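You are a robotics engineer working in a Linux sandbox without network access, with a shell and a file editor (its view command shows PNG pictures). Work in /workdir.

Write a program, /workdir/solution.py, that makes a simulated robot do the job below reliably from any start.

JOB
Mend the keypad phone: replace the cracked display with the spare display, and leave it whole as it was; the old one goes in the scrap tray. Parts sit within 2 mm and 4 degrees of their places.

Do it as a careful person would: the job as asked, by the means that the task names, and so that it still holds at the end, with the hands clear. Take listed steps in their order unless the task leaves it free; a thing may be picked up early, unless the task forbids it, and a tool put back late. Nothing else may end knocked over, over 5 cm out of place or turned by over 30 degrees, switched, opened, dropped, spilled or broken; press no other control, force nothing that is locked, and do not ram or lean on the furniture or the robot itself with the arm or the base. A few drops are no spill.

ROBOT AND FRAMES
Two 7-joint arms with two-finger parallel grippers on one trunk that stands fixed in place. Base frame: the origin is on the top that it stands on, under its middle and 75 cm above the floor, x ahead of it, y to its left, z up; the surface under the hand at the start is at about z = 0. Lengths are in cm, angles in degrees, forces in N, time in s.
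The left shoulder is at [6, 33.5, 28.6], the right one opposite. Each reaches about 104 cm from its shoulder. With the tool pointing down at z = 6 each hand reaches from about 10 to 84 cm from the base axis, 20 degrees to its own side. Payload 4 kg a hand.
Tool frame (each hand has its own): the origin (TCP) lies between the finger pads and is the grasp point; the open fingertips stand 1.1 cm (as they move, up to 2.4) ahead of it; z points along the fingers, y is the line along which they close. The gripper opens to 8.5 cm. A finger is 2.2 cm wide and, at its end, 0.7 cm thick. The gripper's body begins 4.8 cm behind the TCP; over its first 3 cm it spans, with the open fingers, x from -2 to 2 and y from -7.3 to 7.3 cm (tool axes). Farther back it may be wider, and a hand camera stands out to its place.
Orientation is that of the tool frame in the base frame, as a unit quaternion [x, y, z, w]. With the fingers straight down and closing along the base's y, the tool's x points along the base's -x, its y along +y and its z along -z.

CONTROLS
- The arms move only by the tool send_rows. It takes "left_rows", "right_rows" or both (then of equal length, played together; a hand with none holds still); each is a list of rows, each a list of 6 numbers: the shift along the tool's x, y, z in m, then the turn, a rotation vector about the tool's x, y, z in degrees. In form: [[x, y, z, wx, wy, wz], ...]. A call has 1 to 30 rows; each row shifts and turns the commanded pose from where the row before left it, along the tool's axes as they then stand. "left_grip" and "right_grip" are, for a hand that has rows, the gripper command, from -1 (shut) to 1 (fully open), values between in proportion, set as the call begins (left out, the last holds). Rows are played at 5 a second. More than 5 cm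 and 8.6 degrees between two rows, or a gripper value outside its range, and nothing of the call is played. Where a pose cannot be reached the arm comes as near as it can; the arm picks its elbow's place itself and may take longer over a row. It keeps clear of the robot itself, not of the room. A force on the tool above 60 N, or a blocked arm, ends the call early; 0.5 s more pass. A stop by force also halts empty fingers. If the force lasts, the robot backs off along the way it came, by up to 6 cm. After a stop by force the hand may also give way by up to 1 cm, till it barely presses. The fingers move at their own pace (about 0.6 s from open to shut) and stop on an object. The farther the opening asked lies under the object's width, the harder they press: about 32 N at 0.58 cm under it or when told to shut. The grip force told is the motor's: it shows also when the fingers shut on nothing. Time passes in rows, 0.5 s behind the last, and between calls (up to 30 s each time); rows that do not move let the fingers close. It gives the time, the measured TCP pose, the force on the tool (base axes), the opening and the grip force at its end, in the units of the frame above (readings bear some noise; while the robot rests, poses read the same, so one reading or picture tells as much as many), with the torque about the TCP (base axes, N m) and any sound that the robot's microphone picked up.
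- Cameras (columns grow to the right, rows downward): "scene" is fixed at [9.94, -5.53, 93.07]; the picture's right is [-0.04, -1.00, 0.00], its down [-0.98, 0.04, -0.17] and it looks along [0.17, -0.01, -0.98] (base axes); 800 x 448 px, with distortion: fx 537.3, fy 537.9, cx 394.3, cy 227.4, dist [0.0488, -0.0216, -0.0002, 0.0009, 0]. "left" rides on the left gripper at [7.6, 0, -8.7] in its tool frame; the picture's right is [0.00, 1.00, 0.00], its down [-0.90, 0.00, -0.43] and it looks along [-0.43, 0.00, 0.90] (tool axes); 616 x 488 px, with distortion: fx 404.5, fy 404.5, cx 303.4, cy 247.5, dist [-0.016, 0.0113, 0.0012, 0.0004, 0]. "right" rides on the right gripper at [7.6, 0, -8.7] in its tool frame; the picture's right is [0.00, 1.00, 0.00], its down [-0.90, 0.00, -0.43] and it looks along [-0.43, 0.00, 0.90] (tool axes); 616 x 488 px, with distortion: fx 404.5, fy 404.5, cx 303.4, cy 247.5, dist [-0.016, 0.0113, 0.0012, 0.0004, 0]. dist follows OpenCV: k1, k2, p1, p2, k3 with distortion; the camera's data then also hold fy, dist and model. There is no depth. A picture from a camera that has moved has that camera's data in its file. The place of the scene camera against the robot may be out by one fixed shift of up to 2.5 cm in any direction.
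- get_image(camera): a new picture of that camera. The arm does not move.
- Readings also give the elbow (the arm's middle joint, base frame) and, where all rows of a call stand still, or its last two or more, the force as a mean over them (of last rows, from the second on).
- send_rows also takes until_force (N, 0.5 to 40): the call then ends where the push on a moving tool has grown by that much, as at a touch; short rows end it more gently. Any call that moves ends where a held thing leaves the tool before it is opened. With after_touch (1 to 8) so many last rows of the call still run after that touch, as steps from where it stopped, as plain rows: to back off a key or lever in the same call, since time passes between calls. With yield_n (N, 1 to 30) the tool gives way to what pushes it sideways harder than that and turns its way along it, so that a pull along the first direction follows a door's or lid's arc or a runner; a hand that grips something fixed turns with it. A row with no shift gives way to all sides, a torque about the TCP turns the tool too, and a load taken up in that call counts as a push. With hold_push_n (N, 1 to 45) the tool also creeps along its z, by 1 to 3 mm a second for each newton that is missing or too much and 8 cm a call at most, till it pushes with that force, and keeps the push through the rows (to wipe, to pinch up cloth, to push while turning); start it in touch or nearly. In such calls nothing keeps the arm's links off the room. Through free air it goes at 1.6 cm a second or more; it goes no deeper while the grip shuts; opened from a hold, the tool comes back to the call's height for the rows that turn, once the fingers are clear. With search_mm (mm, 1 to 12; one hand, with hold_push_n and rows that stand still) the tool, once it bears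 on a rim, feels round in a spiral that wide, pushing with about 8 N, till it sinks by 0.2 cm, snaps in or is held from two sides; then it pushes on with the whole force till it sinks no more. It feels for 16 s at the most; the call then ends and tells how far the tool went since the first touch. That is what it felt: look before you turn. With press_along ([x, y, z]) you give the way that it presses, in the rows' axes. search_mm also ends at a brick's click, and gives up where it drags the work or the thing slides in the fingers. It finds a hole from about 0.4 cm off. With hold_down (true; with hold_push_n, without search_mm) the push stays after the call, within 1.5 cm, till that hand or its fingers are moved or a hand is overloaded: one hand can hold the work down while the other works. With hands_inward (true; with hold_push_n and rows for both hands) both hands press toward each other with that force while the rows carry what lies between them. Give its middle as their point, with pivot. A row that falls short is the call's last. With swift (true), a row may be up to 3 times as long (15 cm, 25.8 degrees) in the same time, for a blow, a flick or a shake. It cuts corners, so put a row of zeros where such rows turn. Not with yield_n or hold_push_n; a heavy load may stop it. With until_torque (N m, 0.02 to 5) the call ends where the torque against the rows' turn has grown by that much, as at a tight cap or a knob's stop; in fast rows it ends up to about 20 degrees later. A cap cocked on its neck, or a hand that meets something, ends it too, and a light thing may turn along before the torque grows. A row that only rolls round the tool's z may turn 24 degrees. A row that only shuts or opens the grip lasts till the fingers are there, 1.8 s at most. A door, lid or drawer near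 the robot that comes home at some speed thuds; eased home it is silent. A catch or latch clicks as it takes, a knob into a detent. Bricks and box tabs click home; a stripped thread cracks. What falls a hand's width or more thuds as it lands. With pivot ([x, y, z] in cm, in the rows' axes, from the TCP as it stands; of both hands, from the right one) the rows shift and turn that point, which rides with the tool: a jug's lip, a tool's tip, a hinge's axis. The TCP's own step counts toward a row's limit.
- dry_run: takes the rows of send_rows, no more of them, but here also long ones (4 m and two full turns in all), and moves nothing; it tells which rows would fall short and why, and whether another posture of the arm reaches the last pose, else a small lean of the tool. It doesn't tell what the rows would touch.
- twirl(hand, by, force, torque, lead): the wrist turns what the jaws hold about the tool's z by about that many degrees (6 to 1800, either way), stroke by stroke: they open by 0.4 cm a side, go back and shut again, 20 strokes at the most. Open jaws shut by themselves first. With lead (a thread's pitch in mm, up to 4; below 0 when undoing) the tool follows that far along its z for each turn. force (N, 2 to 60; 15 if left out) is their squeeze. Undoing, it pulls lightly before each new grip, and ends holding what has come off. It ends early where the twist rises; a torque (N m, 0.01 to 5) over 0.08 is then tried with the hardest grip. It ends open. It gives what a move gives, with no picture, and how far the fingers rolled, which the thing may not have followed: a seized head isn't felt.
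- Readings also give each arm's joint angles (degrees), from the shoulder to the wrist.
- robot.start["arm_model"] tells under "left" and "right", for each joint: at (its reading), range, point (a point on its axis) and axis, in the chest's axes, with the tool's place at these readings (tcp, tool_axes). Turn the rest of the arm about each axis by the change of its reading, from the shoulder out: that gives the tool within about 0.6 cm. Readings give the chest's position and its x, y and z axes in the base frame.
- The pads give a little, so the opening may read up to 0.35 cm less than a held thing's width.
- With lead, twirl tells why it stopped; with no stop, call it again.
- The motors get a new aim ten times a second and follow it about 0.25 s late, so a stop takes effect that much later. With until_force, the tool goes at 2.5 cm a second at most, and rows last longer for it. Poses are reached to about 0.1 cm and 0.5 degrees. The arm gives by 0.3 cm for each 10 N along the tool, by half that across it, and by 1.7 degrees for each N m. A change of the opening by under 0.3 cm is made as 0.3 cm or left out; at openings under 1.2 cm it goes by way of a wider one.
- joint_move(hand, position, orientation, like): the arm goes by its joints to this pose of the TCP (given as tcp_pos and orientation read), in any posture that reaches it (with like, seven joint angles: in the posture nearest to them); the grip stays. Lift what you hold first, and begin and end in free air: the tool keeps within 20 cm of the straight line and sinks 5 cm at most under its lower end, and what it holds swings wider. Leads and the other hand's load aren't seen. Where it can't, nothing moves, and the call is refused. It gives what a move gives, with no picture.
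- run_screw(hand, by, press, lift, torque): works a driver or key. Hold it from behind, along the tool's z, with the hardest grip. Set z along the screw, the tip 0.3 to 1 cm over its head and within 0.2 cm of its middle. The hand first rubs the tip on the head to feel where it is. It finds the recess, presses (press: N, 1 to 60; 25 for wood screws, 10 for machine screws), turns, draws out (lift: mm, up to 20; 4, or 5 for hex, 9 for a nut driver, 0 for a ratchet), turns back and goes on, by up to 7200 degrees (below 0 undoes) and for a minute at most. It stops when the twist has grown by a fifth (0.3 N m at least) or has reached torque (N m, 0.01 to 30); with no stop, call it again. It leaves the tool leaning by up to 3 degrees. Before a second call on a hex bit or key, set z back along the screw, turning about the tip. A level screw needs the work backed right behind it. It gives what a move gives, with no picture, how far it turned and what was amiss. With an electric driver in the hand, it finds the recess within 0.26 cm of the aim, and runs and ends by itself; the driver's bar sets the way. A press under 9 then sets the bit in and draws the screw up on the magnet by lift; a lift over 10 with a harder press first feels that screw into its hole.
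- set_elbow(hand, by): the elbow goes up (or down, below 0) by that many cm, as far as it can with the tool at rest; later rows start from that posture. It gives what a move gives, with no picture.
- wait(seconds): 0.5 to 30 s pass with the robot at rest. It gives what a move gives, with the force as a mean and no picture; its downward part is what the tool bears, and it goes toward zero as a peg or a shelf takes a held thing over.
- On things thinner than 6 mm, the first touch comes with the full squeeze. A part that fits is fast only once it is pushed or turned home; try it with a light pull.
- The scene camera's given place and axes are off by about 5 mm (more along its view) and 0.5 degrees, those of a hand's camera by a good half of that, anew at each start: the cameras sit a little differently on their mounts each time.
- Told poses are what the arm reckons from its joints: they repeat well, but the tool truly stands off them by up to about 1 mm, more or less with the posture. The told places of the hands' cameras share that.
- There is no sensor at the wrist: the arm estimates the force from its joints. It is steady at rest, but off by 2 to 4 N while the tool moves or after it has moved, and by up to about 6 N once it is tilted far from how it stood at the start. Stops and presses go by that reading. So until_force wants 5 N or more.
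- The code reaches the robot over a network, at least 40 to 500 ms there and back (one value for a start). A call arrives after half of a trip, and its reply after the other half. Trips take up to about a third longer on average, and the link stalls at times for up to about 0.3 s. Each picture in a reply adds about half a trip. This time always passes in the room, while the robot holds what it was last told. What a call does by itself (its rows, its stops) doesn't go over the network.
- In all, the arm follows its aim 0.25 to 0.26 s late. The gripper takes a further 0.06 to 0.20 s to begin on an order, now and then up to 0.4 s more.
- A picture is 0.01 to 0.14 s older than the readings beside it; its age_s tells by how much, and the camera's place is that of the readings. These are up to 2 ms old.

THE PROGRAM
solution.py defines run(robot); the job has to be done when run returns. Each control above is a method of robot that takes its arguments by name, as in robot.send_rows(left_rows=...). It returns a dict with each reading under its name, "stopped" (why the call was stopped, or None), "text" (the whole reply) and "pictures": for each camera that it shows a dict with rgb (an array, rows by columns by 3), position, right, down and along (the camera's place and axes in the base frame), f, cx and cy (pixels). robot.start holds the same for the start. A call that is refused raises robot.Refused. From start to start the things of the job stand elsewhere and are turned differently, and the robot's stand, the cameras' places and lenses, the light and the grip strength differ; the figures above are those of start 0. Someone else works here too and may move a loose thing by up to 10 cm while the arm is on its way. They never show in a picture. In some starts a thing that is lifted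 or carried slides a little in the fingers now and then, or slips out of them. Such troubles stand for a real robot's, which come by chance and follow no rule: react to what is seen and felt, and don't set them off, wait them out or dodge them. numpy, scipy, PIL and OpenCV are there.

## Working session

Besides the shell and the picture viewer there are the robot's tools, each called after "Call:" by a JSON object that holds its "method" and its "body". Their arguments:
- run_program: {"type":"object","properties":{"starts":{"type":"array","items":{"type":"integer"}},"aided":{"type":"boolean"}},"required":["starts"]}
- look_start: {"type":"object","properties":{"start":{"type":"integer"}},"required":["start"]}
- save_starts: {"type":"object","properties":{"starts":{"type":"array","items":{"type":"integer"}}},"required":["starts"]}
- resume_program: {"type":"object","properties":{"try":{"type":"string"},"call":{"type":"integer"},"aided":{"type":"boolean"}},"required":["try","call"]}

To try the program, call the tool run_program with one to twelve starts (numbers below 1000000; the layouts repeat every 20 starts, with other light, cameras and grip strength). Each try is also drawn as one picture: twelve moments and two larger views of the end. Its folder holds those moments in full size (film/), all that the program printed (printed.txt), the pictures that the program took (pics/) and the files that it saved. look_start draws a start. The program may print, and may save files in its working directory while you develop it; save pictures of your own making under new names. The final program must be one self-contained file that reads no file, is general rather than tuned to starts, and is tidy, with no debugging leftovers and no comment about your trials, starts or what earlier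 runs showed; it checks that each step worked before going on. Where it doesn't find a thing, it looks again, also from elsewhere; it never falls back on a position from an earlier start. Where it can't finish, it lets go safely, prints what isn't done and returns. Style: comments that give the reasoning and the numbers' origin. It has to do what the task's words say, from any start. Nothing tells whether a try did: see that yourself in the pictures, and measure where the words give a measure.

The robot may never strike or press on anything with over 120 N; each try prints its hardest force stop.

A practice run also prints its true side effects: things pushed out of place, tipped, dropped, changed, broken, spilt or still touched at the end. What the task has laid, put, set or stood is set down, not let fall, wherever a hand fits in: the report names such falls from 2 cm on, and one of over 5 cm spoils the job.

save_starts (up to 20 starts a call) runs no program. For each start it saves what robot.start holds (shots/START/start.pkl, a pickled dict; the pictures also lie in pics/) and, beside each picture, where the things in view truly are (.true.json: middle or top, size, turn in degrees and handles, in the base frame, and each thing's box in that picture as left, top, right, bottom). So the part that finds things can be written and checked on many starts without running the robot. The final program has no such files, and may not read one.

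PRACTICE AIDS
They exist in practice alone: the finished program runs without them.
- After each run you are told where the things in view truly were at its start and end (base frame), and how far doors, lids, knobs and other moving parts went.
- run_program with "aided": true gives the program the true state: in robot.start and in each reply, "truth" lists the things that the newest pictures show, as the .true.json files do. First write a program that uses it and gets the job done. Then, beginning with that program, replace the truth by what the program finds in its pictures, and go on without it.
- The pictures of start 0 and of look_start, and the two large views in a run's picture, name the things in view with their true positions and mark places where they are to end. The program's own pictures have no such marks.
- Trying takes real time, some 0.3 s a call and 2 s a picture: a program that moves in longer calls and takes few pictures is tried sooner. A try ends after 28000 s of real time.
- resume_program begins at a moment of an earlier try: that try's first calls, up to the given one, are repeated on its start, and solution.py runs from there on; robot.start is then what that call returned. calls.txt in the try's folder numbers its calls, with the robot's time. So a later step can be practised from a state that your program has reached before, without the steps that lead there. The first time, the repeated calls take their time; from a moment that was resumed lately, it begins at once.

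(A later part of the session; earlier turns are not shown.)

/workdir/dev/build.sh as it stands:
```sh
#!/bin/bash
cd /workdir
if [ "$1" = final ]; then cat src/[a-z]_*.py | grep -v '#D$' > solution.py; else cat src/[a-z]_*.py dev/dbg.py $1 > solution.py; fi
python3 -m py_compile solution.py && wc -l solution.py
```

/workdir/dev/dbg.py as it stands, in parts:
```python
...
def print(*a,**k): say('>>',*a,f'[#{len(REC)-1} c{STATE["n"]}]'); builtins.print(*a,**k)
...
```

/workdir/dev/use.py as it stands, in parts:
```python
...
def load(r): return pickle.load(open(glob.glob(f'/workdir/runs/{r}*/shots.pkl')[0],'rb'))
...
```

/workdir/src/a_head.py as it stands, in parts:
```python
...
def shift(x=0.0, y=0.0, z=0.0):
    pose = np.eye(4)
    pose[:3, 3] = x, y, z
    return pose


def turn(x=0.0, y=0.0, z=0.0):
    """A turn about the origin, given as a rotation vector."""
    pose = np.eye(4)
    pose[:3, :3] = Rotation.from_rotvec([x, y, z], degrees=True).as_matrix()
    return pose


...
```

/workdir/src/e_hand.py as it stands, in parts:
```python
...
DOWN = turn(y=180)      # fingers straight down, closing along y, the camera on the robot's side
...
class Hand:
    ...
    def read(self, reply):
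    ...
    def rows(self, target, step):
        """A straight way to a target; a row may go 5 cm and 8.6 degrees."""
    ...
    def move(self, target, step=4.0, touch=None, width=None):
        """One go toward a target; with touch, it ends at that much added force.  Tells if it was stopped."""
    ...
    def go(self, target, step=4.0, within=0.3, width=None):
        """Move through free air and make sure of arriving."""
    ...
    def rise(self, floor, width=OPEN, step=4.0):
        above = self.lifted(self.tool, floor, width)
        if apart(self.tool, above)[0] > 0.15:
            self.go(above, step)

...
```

View /workdir/start0/pics/000_scene.png

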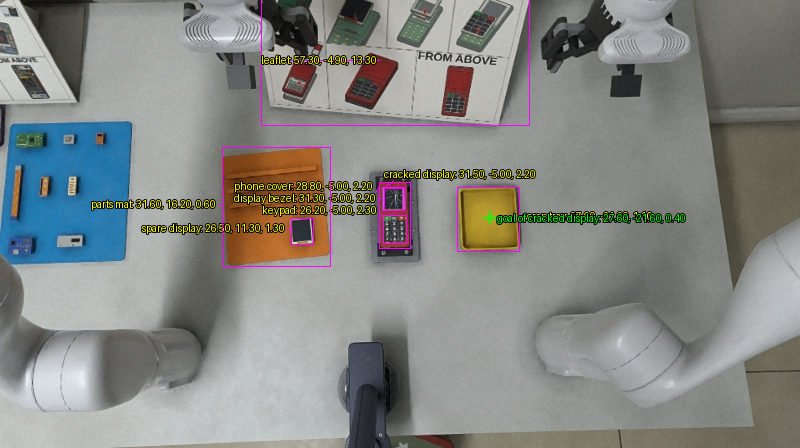

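```bash
cd /workdir && python3 - <<'E'
import pickle,numpy as np,glob
L=pickle.load(open('dev/layouts.pkl','rb'))
for k in L:
    d=L[k]; f=lambda n:(d[n]['centre'][0],d[n]['centre'][1],d[n]['yaw']+90) if n in d else None
    t=f('scrap tray')
    print(k,'ph',f('phone cover')[:2],'sp',f('spare display'),'mat',f('parts mat'),'tray',t, 'dist',round(np.hypot(t[0]-6,t[1]-33.5),1) if t else None,'leaf',f('leaflet'))
s=pickle.load(open(glob.glob('shots/*/start.pkl')[0],'rb'))
print(s.keys()); 
am=s['arm_model']; 
import pprint; pprint.pprint(am['left'],width=200,compact=True)
E
cat runs/021_start2/log.txt | grep -n "fit the spare" | head -2; grep -A60 -m1 "STEP fit the spare" runs/021_start2/log.txt | cut -c1-170
```

```text
0 ph (28.8, -5.0) sp (26.5, 11.3, 4.0) mat (31.6, 16.2, 4.0) tray (27.6, -21.6, 0.0) dist 59.2 leaf (57.3, -4.9, -7.0)
1 ph (28.8, -5.0) sp (21.8, 12.2, 5.0) mat (26.9, 17.1, 5.0) tray (25.2, -22.2, 24.0) dist 58.9 leaf (55.9, -4.3, 5.0)
2 ph (28.8, -5.0) sp (33.1, 9.1, 21.0) mat (36.6, 15.3, 21.0) tray None dist None leaf (60.5, -11.3, -1.0)
3 ph (28.8, -5.0) sp (24.4, 11.6, -3.0) mat (30.1, 15.8, -3.0) tray None dist None leaf (55.1, -7.4, 0.0)
4 ph (28.8, -5.0) sp (19.0, 9.1, 0.0) mat (24.5, 13.6, 0.0) tray (21.2, -19.0, -13.0) dist 54.7 leaf (57.6, 1.8, 0.0)
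5 ph (28.8, -5.0) sp (20.8, 6.7, 17.0) mat (24.8, 12.6, 17.0) tray (36.4, -19.7, -1.0) dist 61.3 leaf (55.9, -7.6, 2.0)
6 ph (23.8, -5.0) sp (20.4, 11.8, -25.0) mat (27.3, 13.5, -25.0) tray (23.3, -16.3, 194.0) dist 52.7 leaf (53.6, -1.7, 4.0)
7 ph (28.8, -5.0) sp (25.3, 6.3, -2.0) mat (30.9, 10.7, -2.0) tray (21.5, -19.6, 35.0) dist 55.3 leaf (56.7, -7.2, 6.0)
8 ph (23.8, -5.0) sp (11.8, 9.7, -11.0) mat (18.1, 13.1, -11.0) tray (28.4, -26.2, 20.0) dist 63.8 leaf (52.8, 0.1, 0.0)
9 ph (28.8, -5.0) sp (19.7, 5.2, 4.0) mat None tray (22.9, -24.6, -7.0) dist 60.5 leaf (55.3, -13.6, -3.0)
10 ph (28.8, -5.0) sp (19.6, 14.8, -31.0) mat (26.6, 15.8, -31.0) tray (34.1, -21.2, -19.0) dist 61.5 leaf (57.2, -12.4, -4.0)
11 ph (23.8, -10.0) sp (17.6, 5.0, -13.0) mat (23.9, 8.2, -13.0) tray (27.2, -23.9, -25.0) dist 61.2 leaf (51.9, -1.1, -1.0)
12 ph (28.8, -5.0) sp (24.3, 8.2, 12.0) mat (28.7, 13.8, 12.0) tray (24.2, -19.3, -25.0) dist 55.8 leaf (56.2, -7.3, 3.0)
13 ph (23.8, -5.0) sp (15.1, 6.7, 20.0) mat None tray (13.5, -17.5, 10.0) dist 51.5 leaf (52.7, -0.7, -2.0)
14 ph (28.8, -5.0) sp (22.2, 7.4, -7.0) mat (28.2, 11.2, -7.0) tray (21.9, -22.9, -10.0) dist 58.6 leaf (56.2, -8.4, -1.0)
15 ph (28.8, -5.0) sp (25.1, 12.0, -5.0) mat (31.0, 16.0, -5.0) tray (35.6, -27.4, -24.0) dist 67.7 leaf (57.2, -15.4, 5.0)
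16 ph (28.8, -5.0) sp (28.6, 11.5, 0.0) mat (34.1, 15.9, 0.0) tray (33.6, -24.5, -11.0) dist 64.2 leaf (59.6, -14.0, -3.0)
17 ph (28.8, -5.0) sp (27.2, 11.0, -16.0) mat (33.7, 13.9, -16.0) tray (23.2, -27.5, 21.0) dist 63.4 leaf (58.1, -10.1, 3.0)
18 ph (28.8, -5.0) sp (21.6, 10.6, 9.0) mat (26.3, 15.9, 9.0) tray (21.8, -25.4, 18.0) dist 61.0 leaf (57.6, 0.2, 5.0)
19 ph (28.8, -10.0) sp (19.6, 8.9, -33.0) mat (26.6, 9.6, -33.0) tray (32.0, -31.3, -36.0) dist 69.8 leaf (56.4, -1.6, 0.0)
dict_keys(['stopped', 'text', 't', 'left_tcp_pos', 'left_orientation', 'left_ft_force', 'left_wrist_torque', 'left_grip_width', 'left_finger_force', 'left_joint angles', 'left_elbow', 'right_tcp_pos', 'right_orientation', 'right_ft_force', 'right_wrist_torque', 'right_grip_width', 'right_finger_force', 'right_joint angles', 'right_elbow', 'chest position', 'chest axes', 'pictures', 'arm_model'])
{'at': [15.08, 34.03, -25.54, 56.32, 13.97, 92.22, 143.9],
 'axis': [[0.0, 0.0, -1.0], [0.2602, 0.9655, 0.0], [0.5403, -0.1456, 0.8288], [0.5798, 0.7782, -0.2413], [0.8071, -0.5892, 0.0394], [0.5896, 0.8077, -0.0001], [0.0004, -0.0004, -1.0]],
 'point': [[6.0, 33.0, -12.83], [6.14, 33.52, 0.0], [17.67, 31.07, 17.44], [28.67, 27.51, 35.03], [45.12, 14.74, 36.0], [53.66, 8.48, 36.42], [53.66, 8.46, 19.67]],
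 'range': [[-175.0, 175.0], [-126.0, 126.0], [-175.0, 175.0], [2.0, 145.0], [-175.0, 175.0], [-117.0, 117.0], [-175.0, 175.0]],
 'slides': [False, False, False, False, False, False, False],
 'tcp': [53.66, 8.45, 5.47],
 'tool_axes': [[-1.0, 0.0006, -0.0004], [0.0006, 1.0, -0.0004], [0.0004, -0.0004, -1.0]]}
73:STEP fit the spare display [call 103 t 116.7]
128:>> fit the spare display: the spare display won't go onto its seat [#37 c139]
STEP fit the spare display [call 103 t 116.7]
    #26 c105 DISPLAY ['0.97/1.00', '0.97/1.00', '0.97/1.00']
  located spare display [33.128  9.045  1.453 -0.374  0.008 20.881] TRUE [33.1, 9.1, 1.3] 21 t0
  at grip [-0.104 -0.013  0.103 -0.071 -0.246  0.262] False [ 0.  -0.9  0.5]
  gripped 3.59 27.9 [ 0.  -1.1  0.7]
    #27 c111 DISPLAY ['0.87/0.82', '0.87/0.82', '0.87/0.82']
  hold [-0.114 -0.006  0.191 -3.021  0.425  0.008] 3.59 TRUE [33.2, 9.1, 3.7] 21 t3
    #28 c113 DISPLAY ['0.91/0.83', '0.91/0.83', '0.91/0.83']
  hold [-0.104 -0.006  0.177 -2.993  0.248 -0.021] 3.59 TRUE [31.6, -5.0, 4.0] 0 t0
    #28 c113 PHONE ['0.95/1.00', '0.95/1.00', '0.95/1.00']
  on phone [ 0.097  0.051  1.821 -0.233 -0.181  0.146] phone [28.814 -5.124  1.935 -0.011 -0.032 -0.059]
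    #29 c115 DISPLAY ['0.91/0.83', '0.91/0.83', '0.91/0.83']
  hold [-0.103 -0.005  0.174 -3.1    0.321 -0.06 ] 3.59 TRUE [31.5, -5.0, 2.9] 0 t0
    #29 c115 PHONE ['0.95/1.00', '0.95/1.00', '0.95/1.00']
  on phone [ 0.035  0.116  0.694 -0.258 -0.131  0.083] phone [28.805 -5.141  1.97  -0.092 -0.008 -0.034]
    #30 c118 DISPLAY ['0.91/0.83', '0.91/0.83', '0.91/0.83']
  hold [-0.106 -0.005  0.177 -3.006  0.356  0.004] 3.59 TRUE [31.5, -5.1, 2.6] 0 t0
    #30 c118 PHONE ['0.95/1.00', '0.95/1.00', '0.95/1.00']
  on phone [0.016 0.003 0.462 0.109 0.103 0.174] phone [28.814 -5.136  1.938 -0.022  0.021 -0.052]
  TOUCH spare display 0.022 [0.462 0.469 0.454 0.461] True
    #31 c121 DISPLAY ['0.91/0.83', '0.91/0.83', '0.91/0.83']
  hold [-0.107 -0.005  0.179 -3.037  0.358 -0.004] 3.59 TRUE [31.5, -5.0, 2.6] 0 t0
    #31 c121 PHONE ['0.95/1.00', '0.95/1.00', '0.95/1.00']
  on phone [ 0.026 -0.022  0.455  0.058  0.112  0.184] phone [28.803 -5.074  1.917 -0.002  0.017 -0.184]
  TOUCH spare display 0.032 [0.457 0.461 0.448 0.452] True
    #32 c124 DISPLAY ['0.91/0.85', '0.91/0.85', '0.91/0.83']
  hold [-0.107 -0.006  0.179 -2.983  0.361  0.042] 3.59 TRUE [31.5, -5.0, 2.6] 0 t0
    #32 c124 PHONE ['0.95/1.00', '0.95/1.00', '0.95/1.00']
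  on phone [-0.006 -0.006  0.45  -0.014 -0.096 -0.129] phone [28.833 -5.053  1.921  0.011  0.006 -0.176]
  TOUCH spare display 0.011 [0.447 0.446 0.454 0.453] True
    #33 c127 DISPLAY ['0.95/0.83', '0.95/0.83', '0.95/0.83']
  hold [-0.108 -0.006  0.18  -2.987  0.358  0.029] 3.59 TRUE [31.5, -5.0, 2.6] 0 t0
    #33 c127 PHONE ['0.95/1.00', '0.95/1.00', '0.95/1.00']
  on phone [ 0.004 -0.015  0.453 -0.046 -0.099 -0.153] phone [28.812 -5.074  1.938  0.039  0.008 -0.165]
  TOUCH spare display 0.021 [0.451 0.448 0.459 0.456] True
    #34 c130 DISPLAY ['0.91/0.83', '0.91/0.83', '0.91/0.83']
  hold [-0.106 -0.006  0.177 -3.054  0.341 -0.028] 3.59 TRUE [31.5, -5.0, 2.6] 0 t0
    #34 c130 PHONE ['0.96/1.00', '0.96/1.00', '0.96/1.00']
  on phone [ 0.011  0.005  0.453 -0.084 -0.087 -0.199] phone [28.817 -5.084  1.924  0.009 -0.02  -0.176]
  TOUCH spare display 0.018 [0.452 0.447 0.459 0.454] True
    #35 c133 DISPLAY ['0.91/0.83', '0.91/0.83', '0.91/0.83']
  hold [-0.108 -0.006  0.18  -2.972  0.375  0.025] 3.59 TRUE [31.5, -5.0, 2.6] 0 t0
    #35 c133 PHONE ['0.93/1.00', '0.93/1.00', '0.93/1.00']
  on phone [-0.01   0.028  0.457  0.2    0.35   0.343] phone [28.812 -5.096  1.925  0.034  0.018 -0.079]
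  TOUCH spare display 0.041 [0.465 0.477 0.438 0.45 ] True
    #36 c136 DISPLAY ['0.91/0.83', '0.91/0.83', '0.91/0.83']
  hold [-0.109 -0.006  0.181 -3.039  0.382  0.021] 3.59 TRUE [31.5, -5.0, 2.6] 0 t0
    #36 c136 PHONE ['0.96/1.00', '0.96/1.00', '0.96/1.00']
  on phone [ 0.007  0.007  0.456 -0.078 -0.048 -0.164] phone [28.798 -5.063  1.906  0.018 -0.023 -0.047]
  TOUCH spare display 0.014 [0.456 0.451 0.46  0.455] True
    #37 c139 DISPLAY ['0.91/0.83', '0.91/0.83', '0.91/0.83']
  hold [-0.105 -0.006  0.176 -2.987  0.346  0.042] 3.59 TRUE [31.4, -5.0, 2.6] 0 t0
    #37 c139 PHONE ['0.91/1.00', '0.91/1.00', '0.91/1.00']
  on phone [-0.028  0.028  0.45  -0.049 -0.177 -0.169] phone [28.796 -5.094  1.931  0.041  0.069 -0.021]
  TOUCH spare display 0.034 [0.444 0.441 0.458 0.455] True
>> fit the spare display: the spare display won't go onto its seat [#37 c139]
STEP fit the spare display [call 139 t 156.8]
    #38 c142 DISPLAY ['0.91/0.83', '0.91/0.83', '0.91/0.83']
  hold [-0.107 -0.007  0.18  -2.885  0.297  0.058] 3.59 TRUE [31.5, -5.0, 3.9] 0 t0
    #38 c142 PHONE ['0.94/1.00', '0.94/1.00', '0.94/1.00']
  on phone [ 0.01  -0.005  1.711  0.083 -0.154  0.371] phone [28.798 -5.08   1.919  0.01  -0.014 -0.088]
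```

```bash
cd /workdir && ls shots | head -30 | tr '\n' ' '; python3 - <<'E'
import cv2,numpy as np,glob,pickle
ims=[]
for k in range(20):
    s=pickle.load(open(f'shots/{k}/start.pkl','rb')); im=s['pictures']['scene']['rgb']
    im=cv2.resize(im,(480,270),interpolation=cv2.INTER_AREA); cv2.putText(im,str(k),(5,20),0,.7,(255,0,0),2); ims.append(im)
    print(k,s['left_tcp_pos'],s['right_tcp_pos'])
cv2.imwrite('/tmp/a.png',np.vstack([np.hstack(ims[i*4:i*4+4]) for i in range(5)])[...,::-1])
E
```

```text
0 1 10 11 12 13 14 15 16 17 18 19 2 3 4 5 6 7 8 9 0 [44.59, 11.19, 30.27] [44.14, -31.79, 26.12]
1 [36.44, 9.34, 34.59] [44.89, -30.56, 32.6]
2 [45.2, 8.26, 32.69] [52.82, -38.63, 26.79]
3 [53.64, 8.45, 34.06] [50.88, -36.23, 30.97]
4 [44.94, 9.76, 30.72] [44.86, -30.72, 31.14]
5 [45.41, 7.34, 35.47] [43.26, -32.88, 29.22]
6 [36.31, 9.59, 34.47] [47.2, -26.98, 29.35]
7 [44.21, 12.71, 24.73] [49.12, -30.3, 32.3]
8 [45.08, 8.92, 30.42] [52.11, -35.12, 24.6]
9 [53.67, 8.48, 35.26] [44.5, -31.22, 28.56]
10 [44.02, 13.28, 28.41] [48.33, -24.85, 28.92]
11 [54.29, 1.77, 32.76] [40.07, -45.48, 28.79]
12 [44.8, 10.37, 25.88] [45.53, -29.65, 34.78]
13 [53.9, 6.65, 29.31] [44.85, -30.79, 28.48]
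14 [44.65, 10.89, 31.95] [44.76, -30.8, 30.52]
15 [44.81, 10.23, 26.69] [37.09, -27.23, 33.67]
16 [36.9, 7.32, 33.58] [46.13, -28.65, 29.38]
17 [53.6, 8.92, 30.96] [46.52, -28.15, 29.38]
18 [53.58, 8.59, 28.97] [36.46, -28.04, 33.59]
19 [53.81, 7.35, 30.31] [48.54, -49.23, 34.93]
```

View /tmp/a.png

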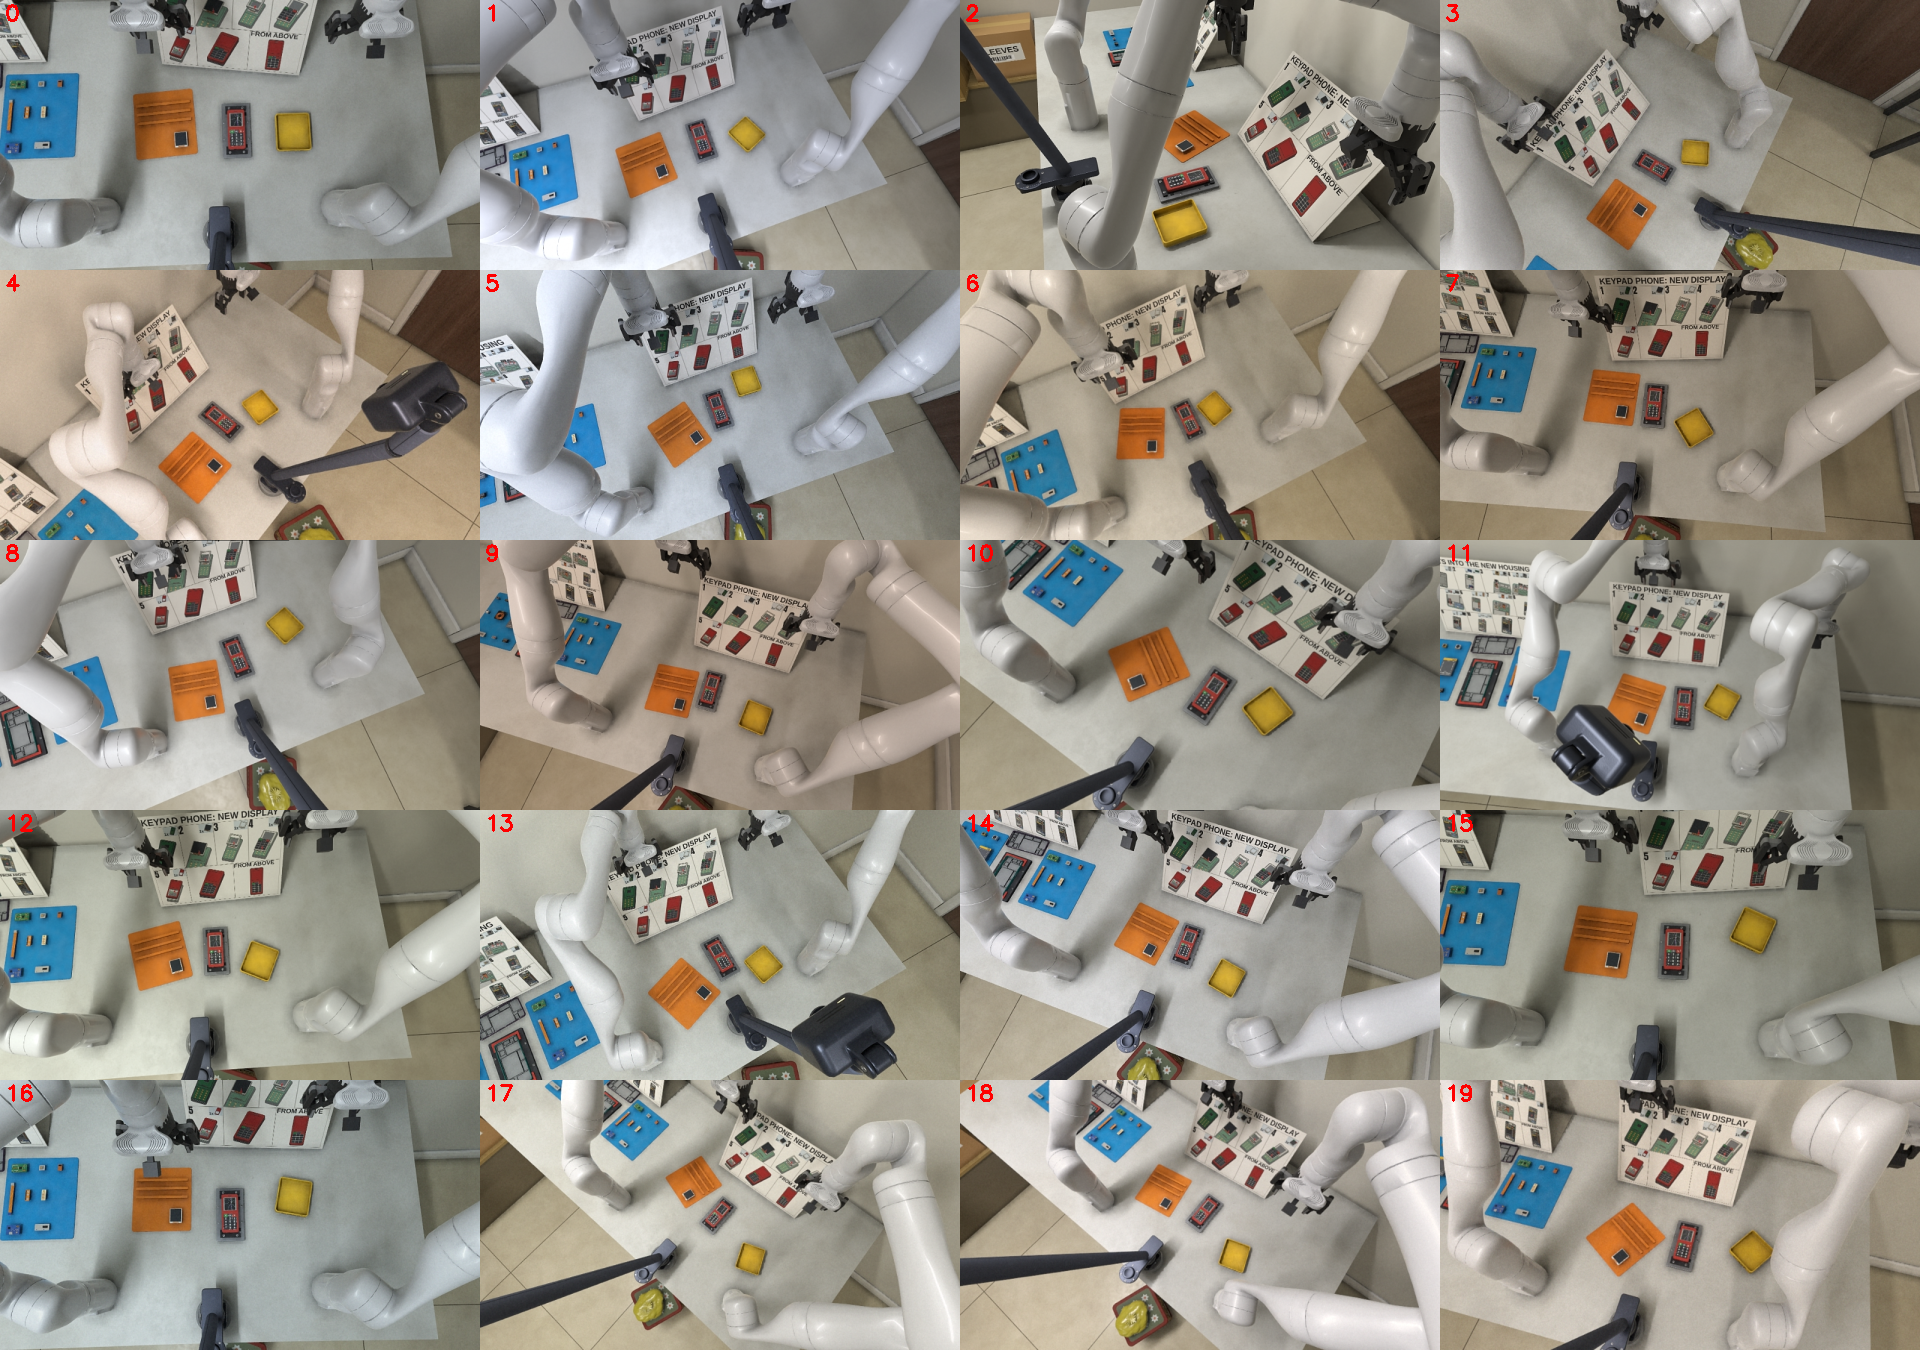

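```bash
cd /workdir && cat > /tmp/x.py <<'E'
def run(robot):
    P=builtins.print
    L,R=Hand(robot,'left'),Hand(robot,'right')
    def J(side): return np.round(robot.wait(seconds=.5)[side+'_joint angles'])
    def dry(h,T): 
        t=robot.dry_run(**{h.side+'_rows':h.rows(T,4.0)[:30]})['text']; return t.replace('\n',' ')[:260]
    for h,y in((R,-52),(L,5)):
        h.rise(33); h.go(shift(28,y,38)@DOWN,within=1); P(h.side,'park',J(h.side))
    def at(x,y,z,yaw): return shift(x,y,z)@turn(z=yaw)@DOWN
    h=L
    for p in [(28.8,-5,8,0),(28.8,-5,8,-60),(28.8,-5,8,-90),(28.8,-5,8,0),(30,-25,8,-40),(32,-29,7,-40),(30,15,8,0),(30,15,8,-45),(30,15,8,-70),(30,15,8,0),(20,15,8,-31),(19,16,8,-31),(30,10,25,0),(28,52,38,0)]:
        d=dry(h,at(*p)); ok='every' in d
        if ok: h.move(at(*p))
        P(h.side,p,J(h.side) if ok else d)
    h=R
    for p in [(30,-10,25,0),(28.8,-5,8,0)]:
        d=dry(h,at(*p)); ok='every' in d
        if ok: h.move(at(*p))
        P(h.side,p,J(h.side) if ok else d)
    for p in [(21,-10,8,0),(20,14,8,0),(20,14,8,-31),(20,14,8,31),(12,10,8,-11),(35,15,8,0),(40,20,8,20),(30,-28,8,0),(30,-10,25,0)]:
        d=dry(h,at(*p)); ok='every' in d
        if ok: h.move(at(*p))
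        P(h.side,p,J(h.side) if ok else d)
    T=at(28.8,-5,22,0)
    o=robot.joint_move(hand='right',position=[28.8,-5,22],orientation=[0,1,0,0],like=[-50,10,0,100,0,70,-130]); h.read(o); h.aim=h.tool
    P(o['text'][:300],J('right'))
    for p in [(28.8,-5,8,0),(21,-10,8,0),(20,14,8,0),(20,14,8,-31),(20,14,8,31),(12,10,8,-11),(35,15,8,0),(40,20,8,20),(30,-28,8,0),(30,-10,25,0),(28,-52,38,0)]:
        d=dry(h,at(*p)); ok='every' in d
        if ok: h.move(at(*p))
        P(h.side,p,J(h.side) if ok else d)
E
dev/build.sh /tmp/x.py
```

```text
1121 solution.py
```

Call:
{"method": "run_program", "body": {"starts": [0], "aided": true}}

```text
start 0: the program crashed; ended at 115 s after 82 calls; force stops 0; side effects: none; picture: runs/022_start0/film.png
truly, at the start (base frame, cm): spare display middle [26.5, 11.3, 1.3], turned -86.0 degrees; keypad middle [26.2, -5.0, 2.3], turned -90.0 degrees; display bezel middle [31.3, -5.0, 2.2], turned -90.0 degrees; phone cover middle [28.8, -5.0, 2.2], turned -90.0 degrees; cracked display middle [31.5, -5.0, 2.2], turned -90.0 degrees; scrap top [27.6, -21.6, 0.4], turned -90.0 degrees; leaflet middle [57.3, -4.9, 13.3], turned -97.0 degrees; scrap tray middle [27.6, -21.6, 1.1], turned -90.0 degrees; parts mat middle [31.6, 16.2, 0.6], turned -86.0 degrees; keypad phone middle [28.8, -5.0, 1.5], turned -90.0 degrees
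truly, at the end (base frame, cm): spare display middle [26.5, 11.3, 1.3], turned -86.0 degrees; keypad middle [26.2, -5.0, 2.3], turned -90.0 degrees; display bezel middle [31.3, -5.0, 2.2], turned -90.0 degrees; phone cover middle [28.8, -5.0, 2.2], turned -90.0 degrees; cracked display middle [31.5, -5.0, 2.2], turned -90.0 degrees; scrap top [27.6, -21.6, 0.4], turned -90.0 degrees; keypad phone middle [28.8, -5.0, 1.5], turned -90.0 degrees; scrap tray middle [27.6, -21.6, 1.1], turned -90.0 degrees; leaflet middle [57.3, -4.9, 13.3], turned -97.0 degrees; parts mat middle [31.6, 16.2, 0.6], turned -86.0 degrees; short cover plate middle [26.1, 51.2, 1.2], turned -90.0 degrees; aerial module middle [35.9, 51.4, 1.3], turned -90.0 degrees; side key module middle [35.9, 56.2, 1.3], turned -90.0 degrees; parts mat middle [35.3, 53.0, 0.6], turned -90.0 degrees; card reader middle [44.5, 52.6, 1.2], turned -90.0 degrees; shield can middle [44.5, 47.2, 1.2], turned -90.0 degrees
right park [ -95.   48. -125.   95.   41.  112.  157.]
left park [ 11.  10. -48.  86.   7.  88. 120.]
left (28.8, -5, 8, 0) [ 36.  41. -35. 104.  32.  45.  92.]
left (28.8, -5, 8, -60) [ 27.  47. -51. 104.  46.  52. 141.]
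left (28.8, -5, 8, -90) [ 24.  50. -58. 104.  51.  57. 166.]
left (28.8, -5, 8, 0) [ 36.  40. -35. 104.  32.  45.  92.]
left (30, -25, 8, -40) [ 51.  62. -43.  60.  39.  71. 131.]
left (32, -29, 7, -40) [ 55.  68. -42.  45.  39.  77. 136.]
left (30, 15, 8, 0) [  8.  29. -38. 130.  36.  31. 106.]
left (30, 15, 8, -45) [ -0.  33. -50. 130.  46.  36. 140.]
left (30, 15, 8, -70) [ -4.  37. -57. 130.  51.  40. 160.]
left (30, 15, 8, 0) [  8.  29. -38. 130.  35.  31. 107.]
left (20, 15, 8, -31) [ 16.  25. -46. 142.  43.  26. 112.]
left (19, 16, 8, -31) [ 16.  24. -46. 145.  44.  25. 111.]
left (30, 10, 25, 0) [ -5.  15. -59. 109.  14.  64. 121.]
left (28, 52, 38, 0) [ 66. -35.  61.  98.  31. 100. 175.]
right (30, -10, 25, 0) [-14.  21. -74. 108.  22.  67. 112.]
right (28.8, -5, 8, 0) [ 16.  38. -50. 120.  45.  42.  85.]
right (21, -10, 8, 0) [ 19.  31. -50. 134.  46.  33.  74.]
right (20, 14, 8, 0) [ 46.  49. -46.  94.  42.  55.  72.]
right (20, 14, 8, -31) [ 50.  46. -39.  94.  35.  52.  47.]
right (20, 14, 8, 31) [ 43.  52. -53.  94.  48.  59.  99.]
right (12, 10, 8, -11) [ 54.  42. -43. 106.  39.  48.  52.]
right (35, 15, 8, 0) [ 36.  56. -46.  78.  42.  64.  92.]
right (40, 20, 8, 20) [ 39.  64. -49.  59.  45.  74. 118.]
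right (30, -28, 8, 0) [-30.  30. -54. 139.  50.  32. 115.]
right (30, -10, 25, 0) [-13.  21. -73. 108.  22.  67. 112.]
Traceback (most recent call last):
  File "solution.py", line 1116, in run
    o=robot.joint_move(hand='right',position=[28.8,-5,22],orientation=[0,1,0,0],like=[-50,10,0,100,0,70,-130]); h.read(o); h.aim=h.tool
Refused: it found no way there; nothing moved
```

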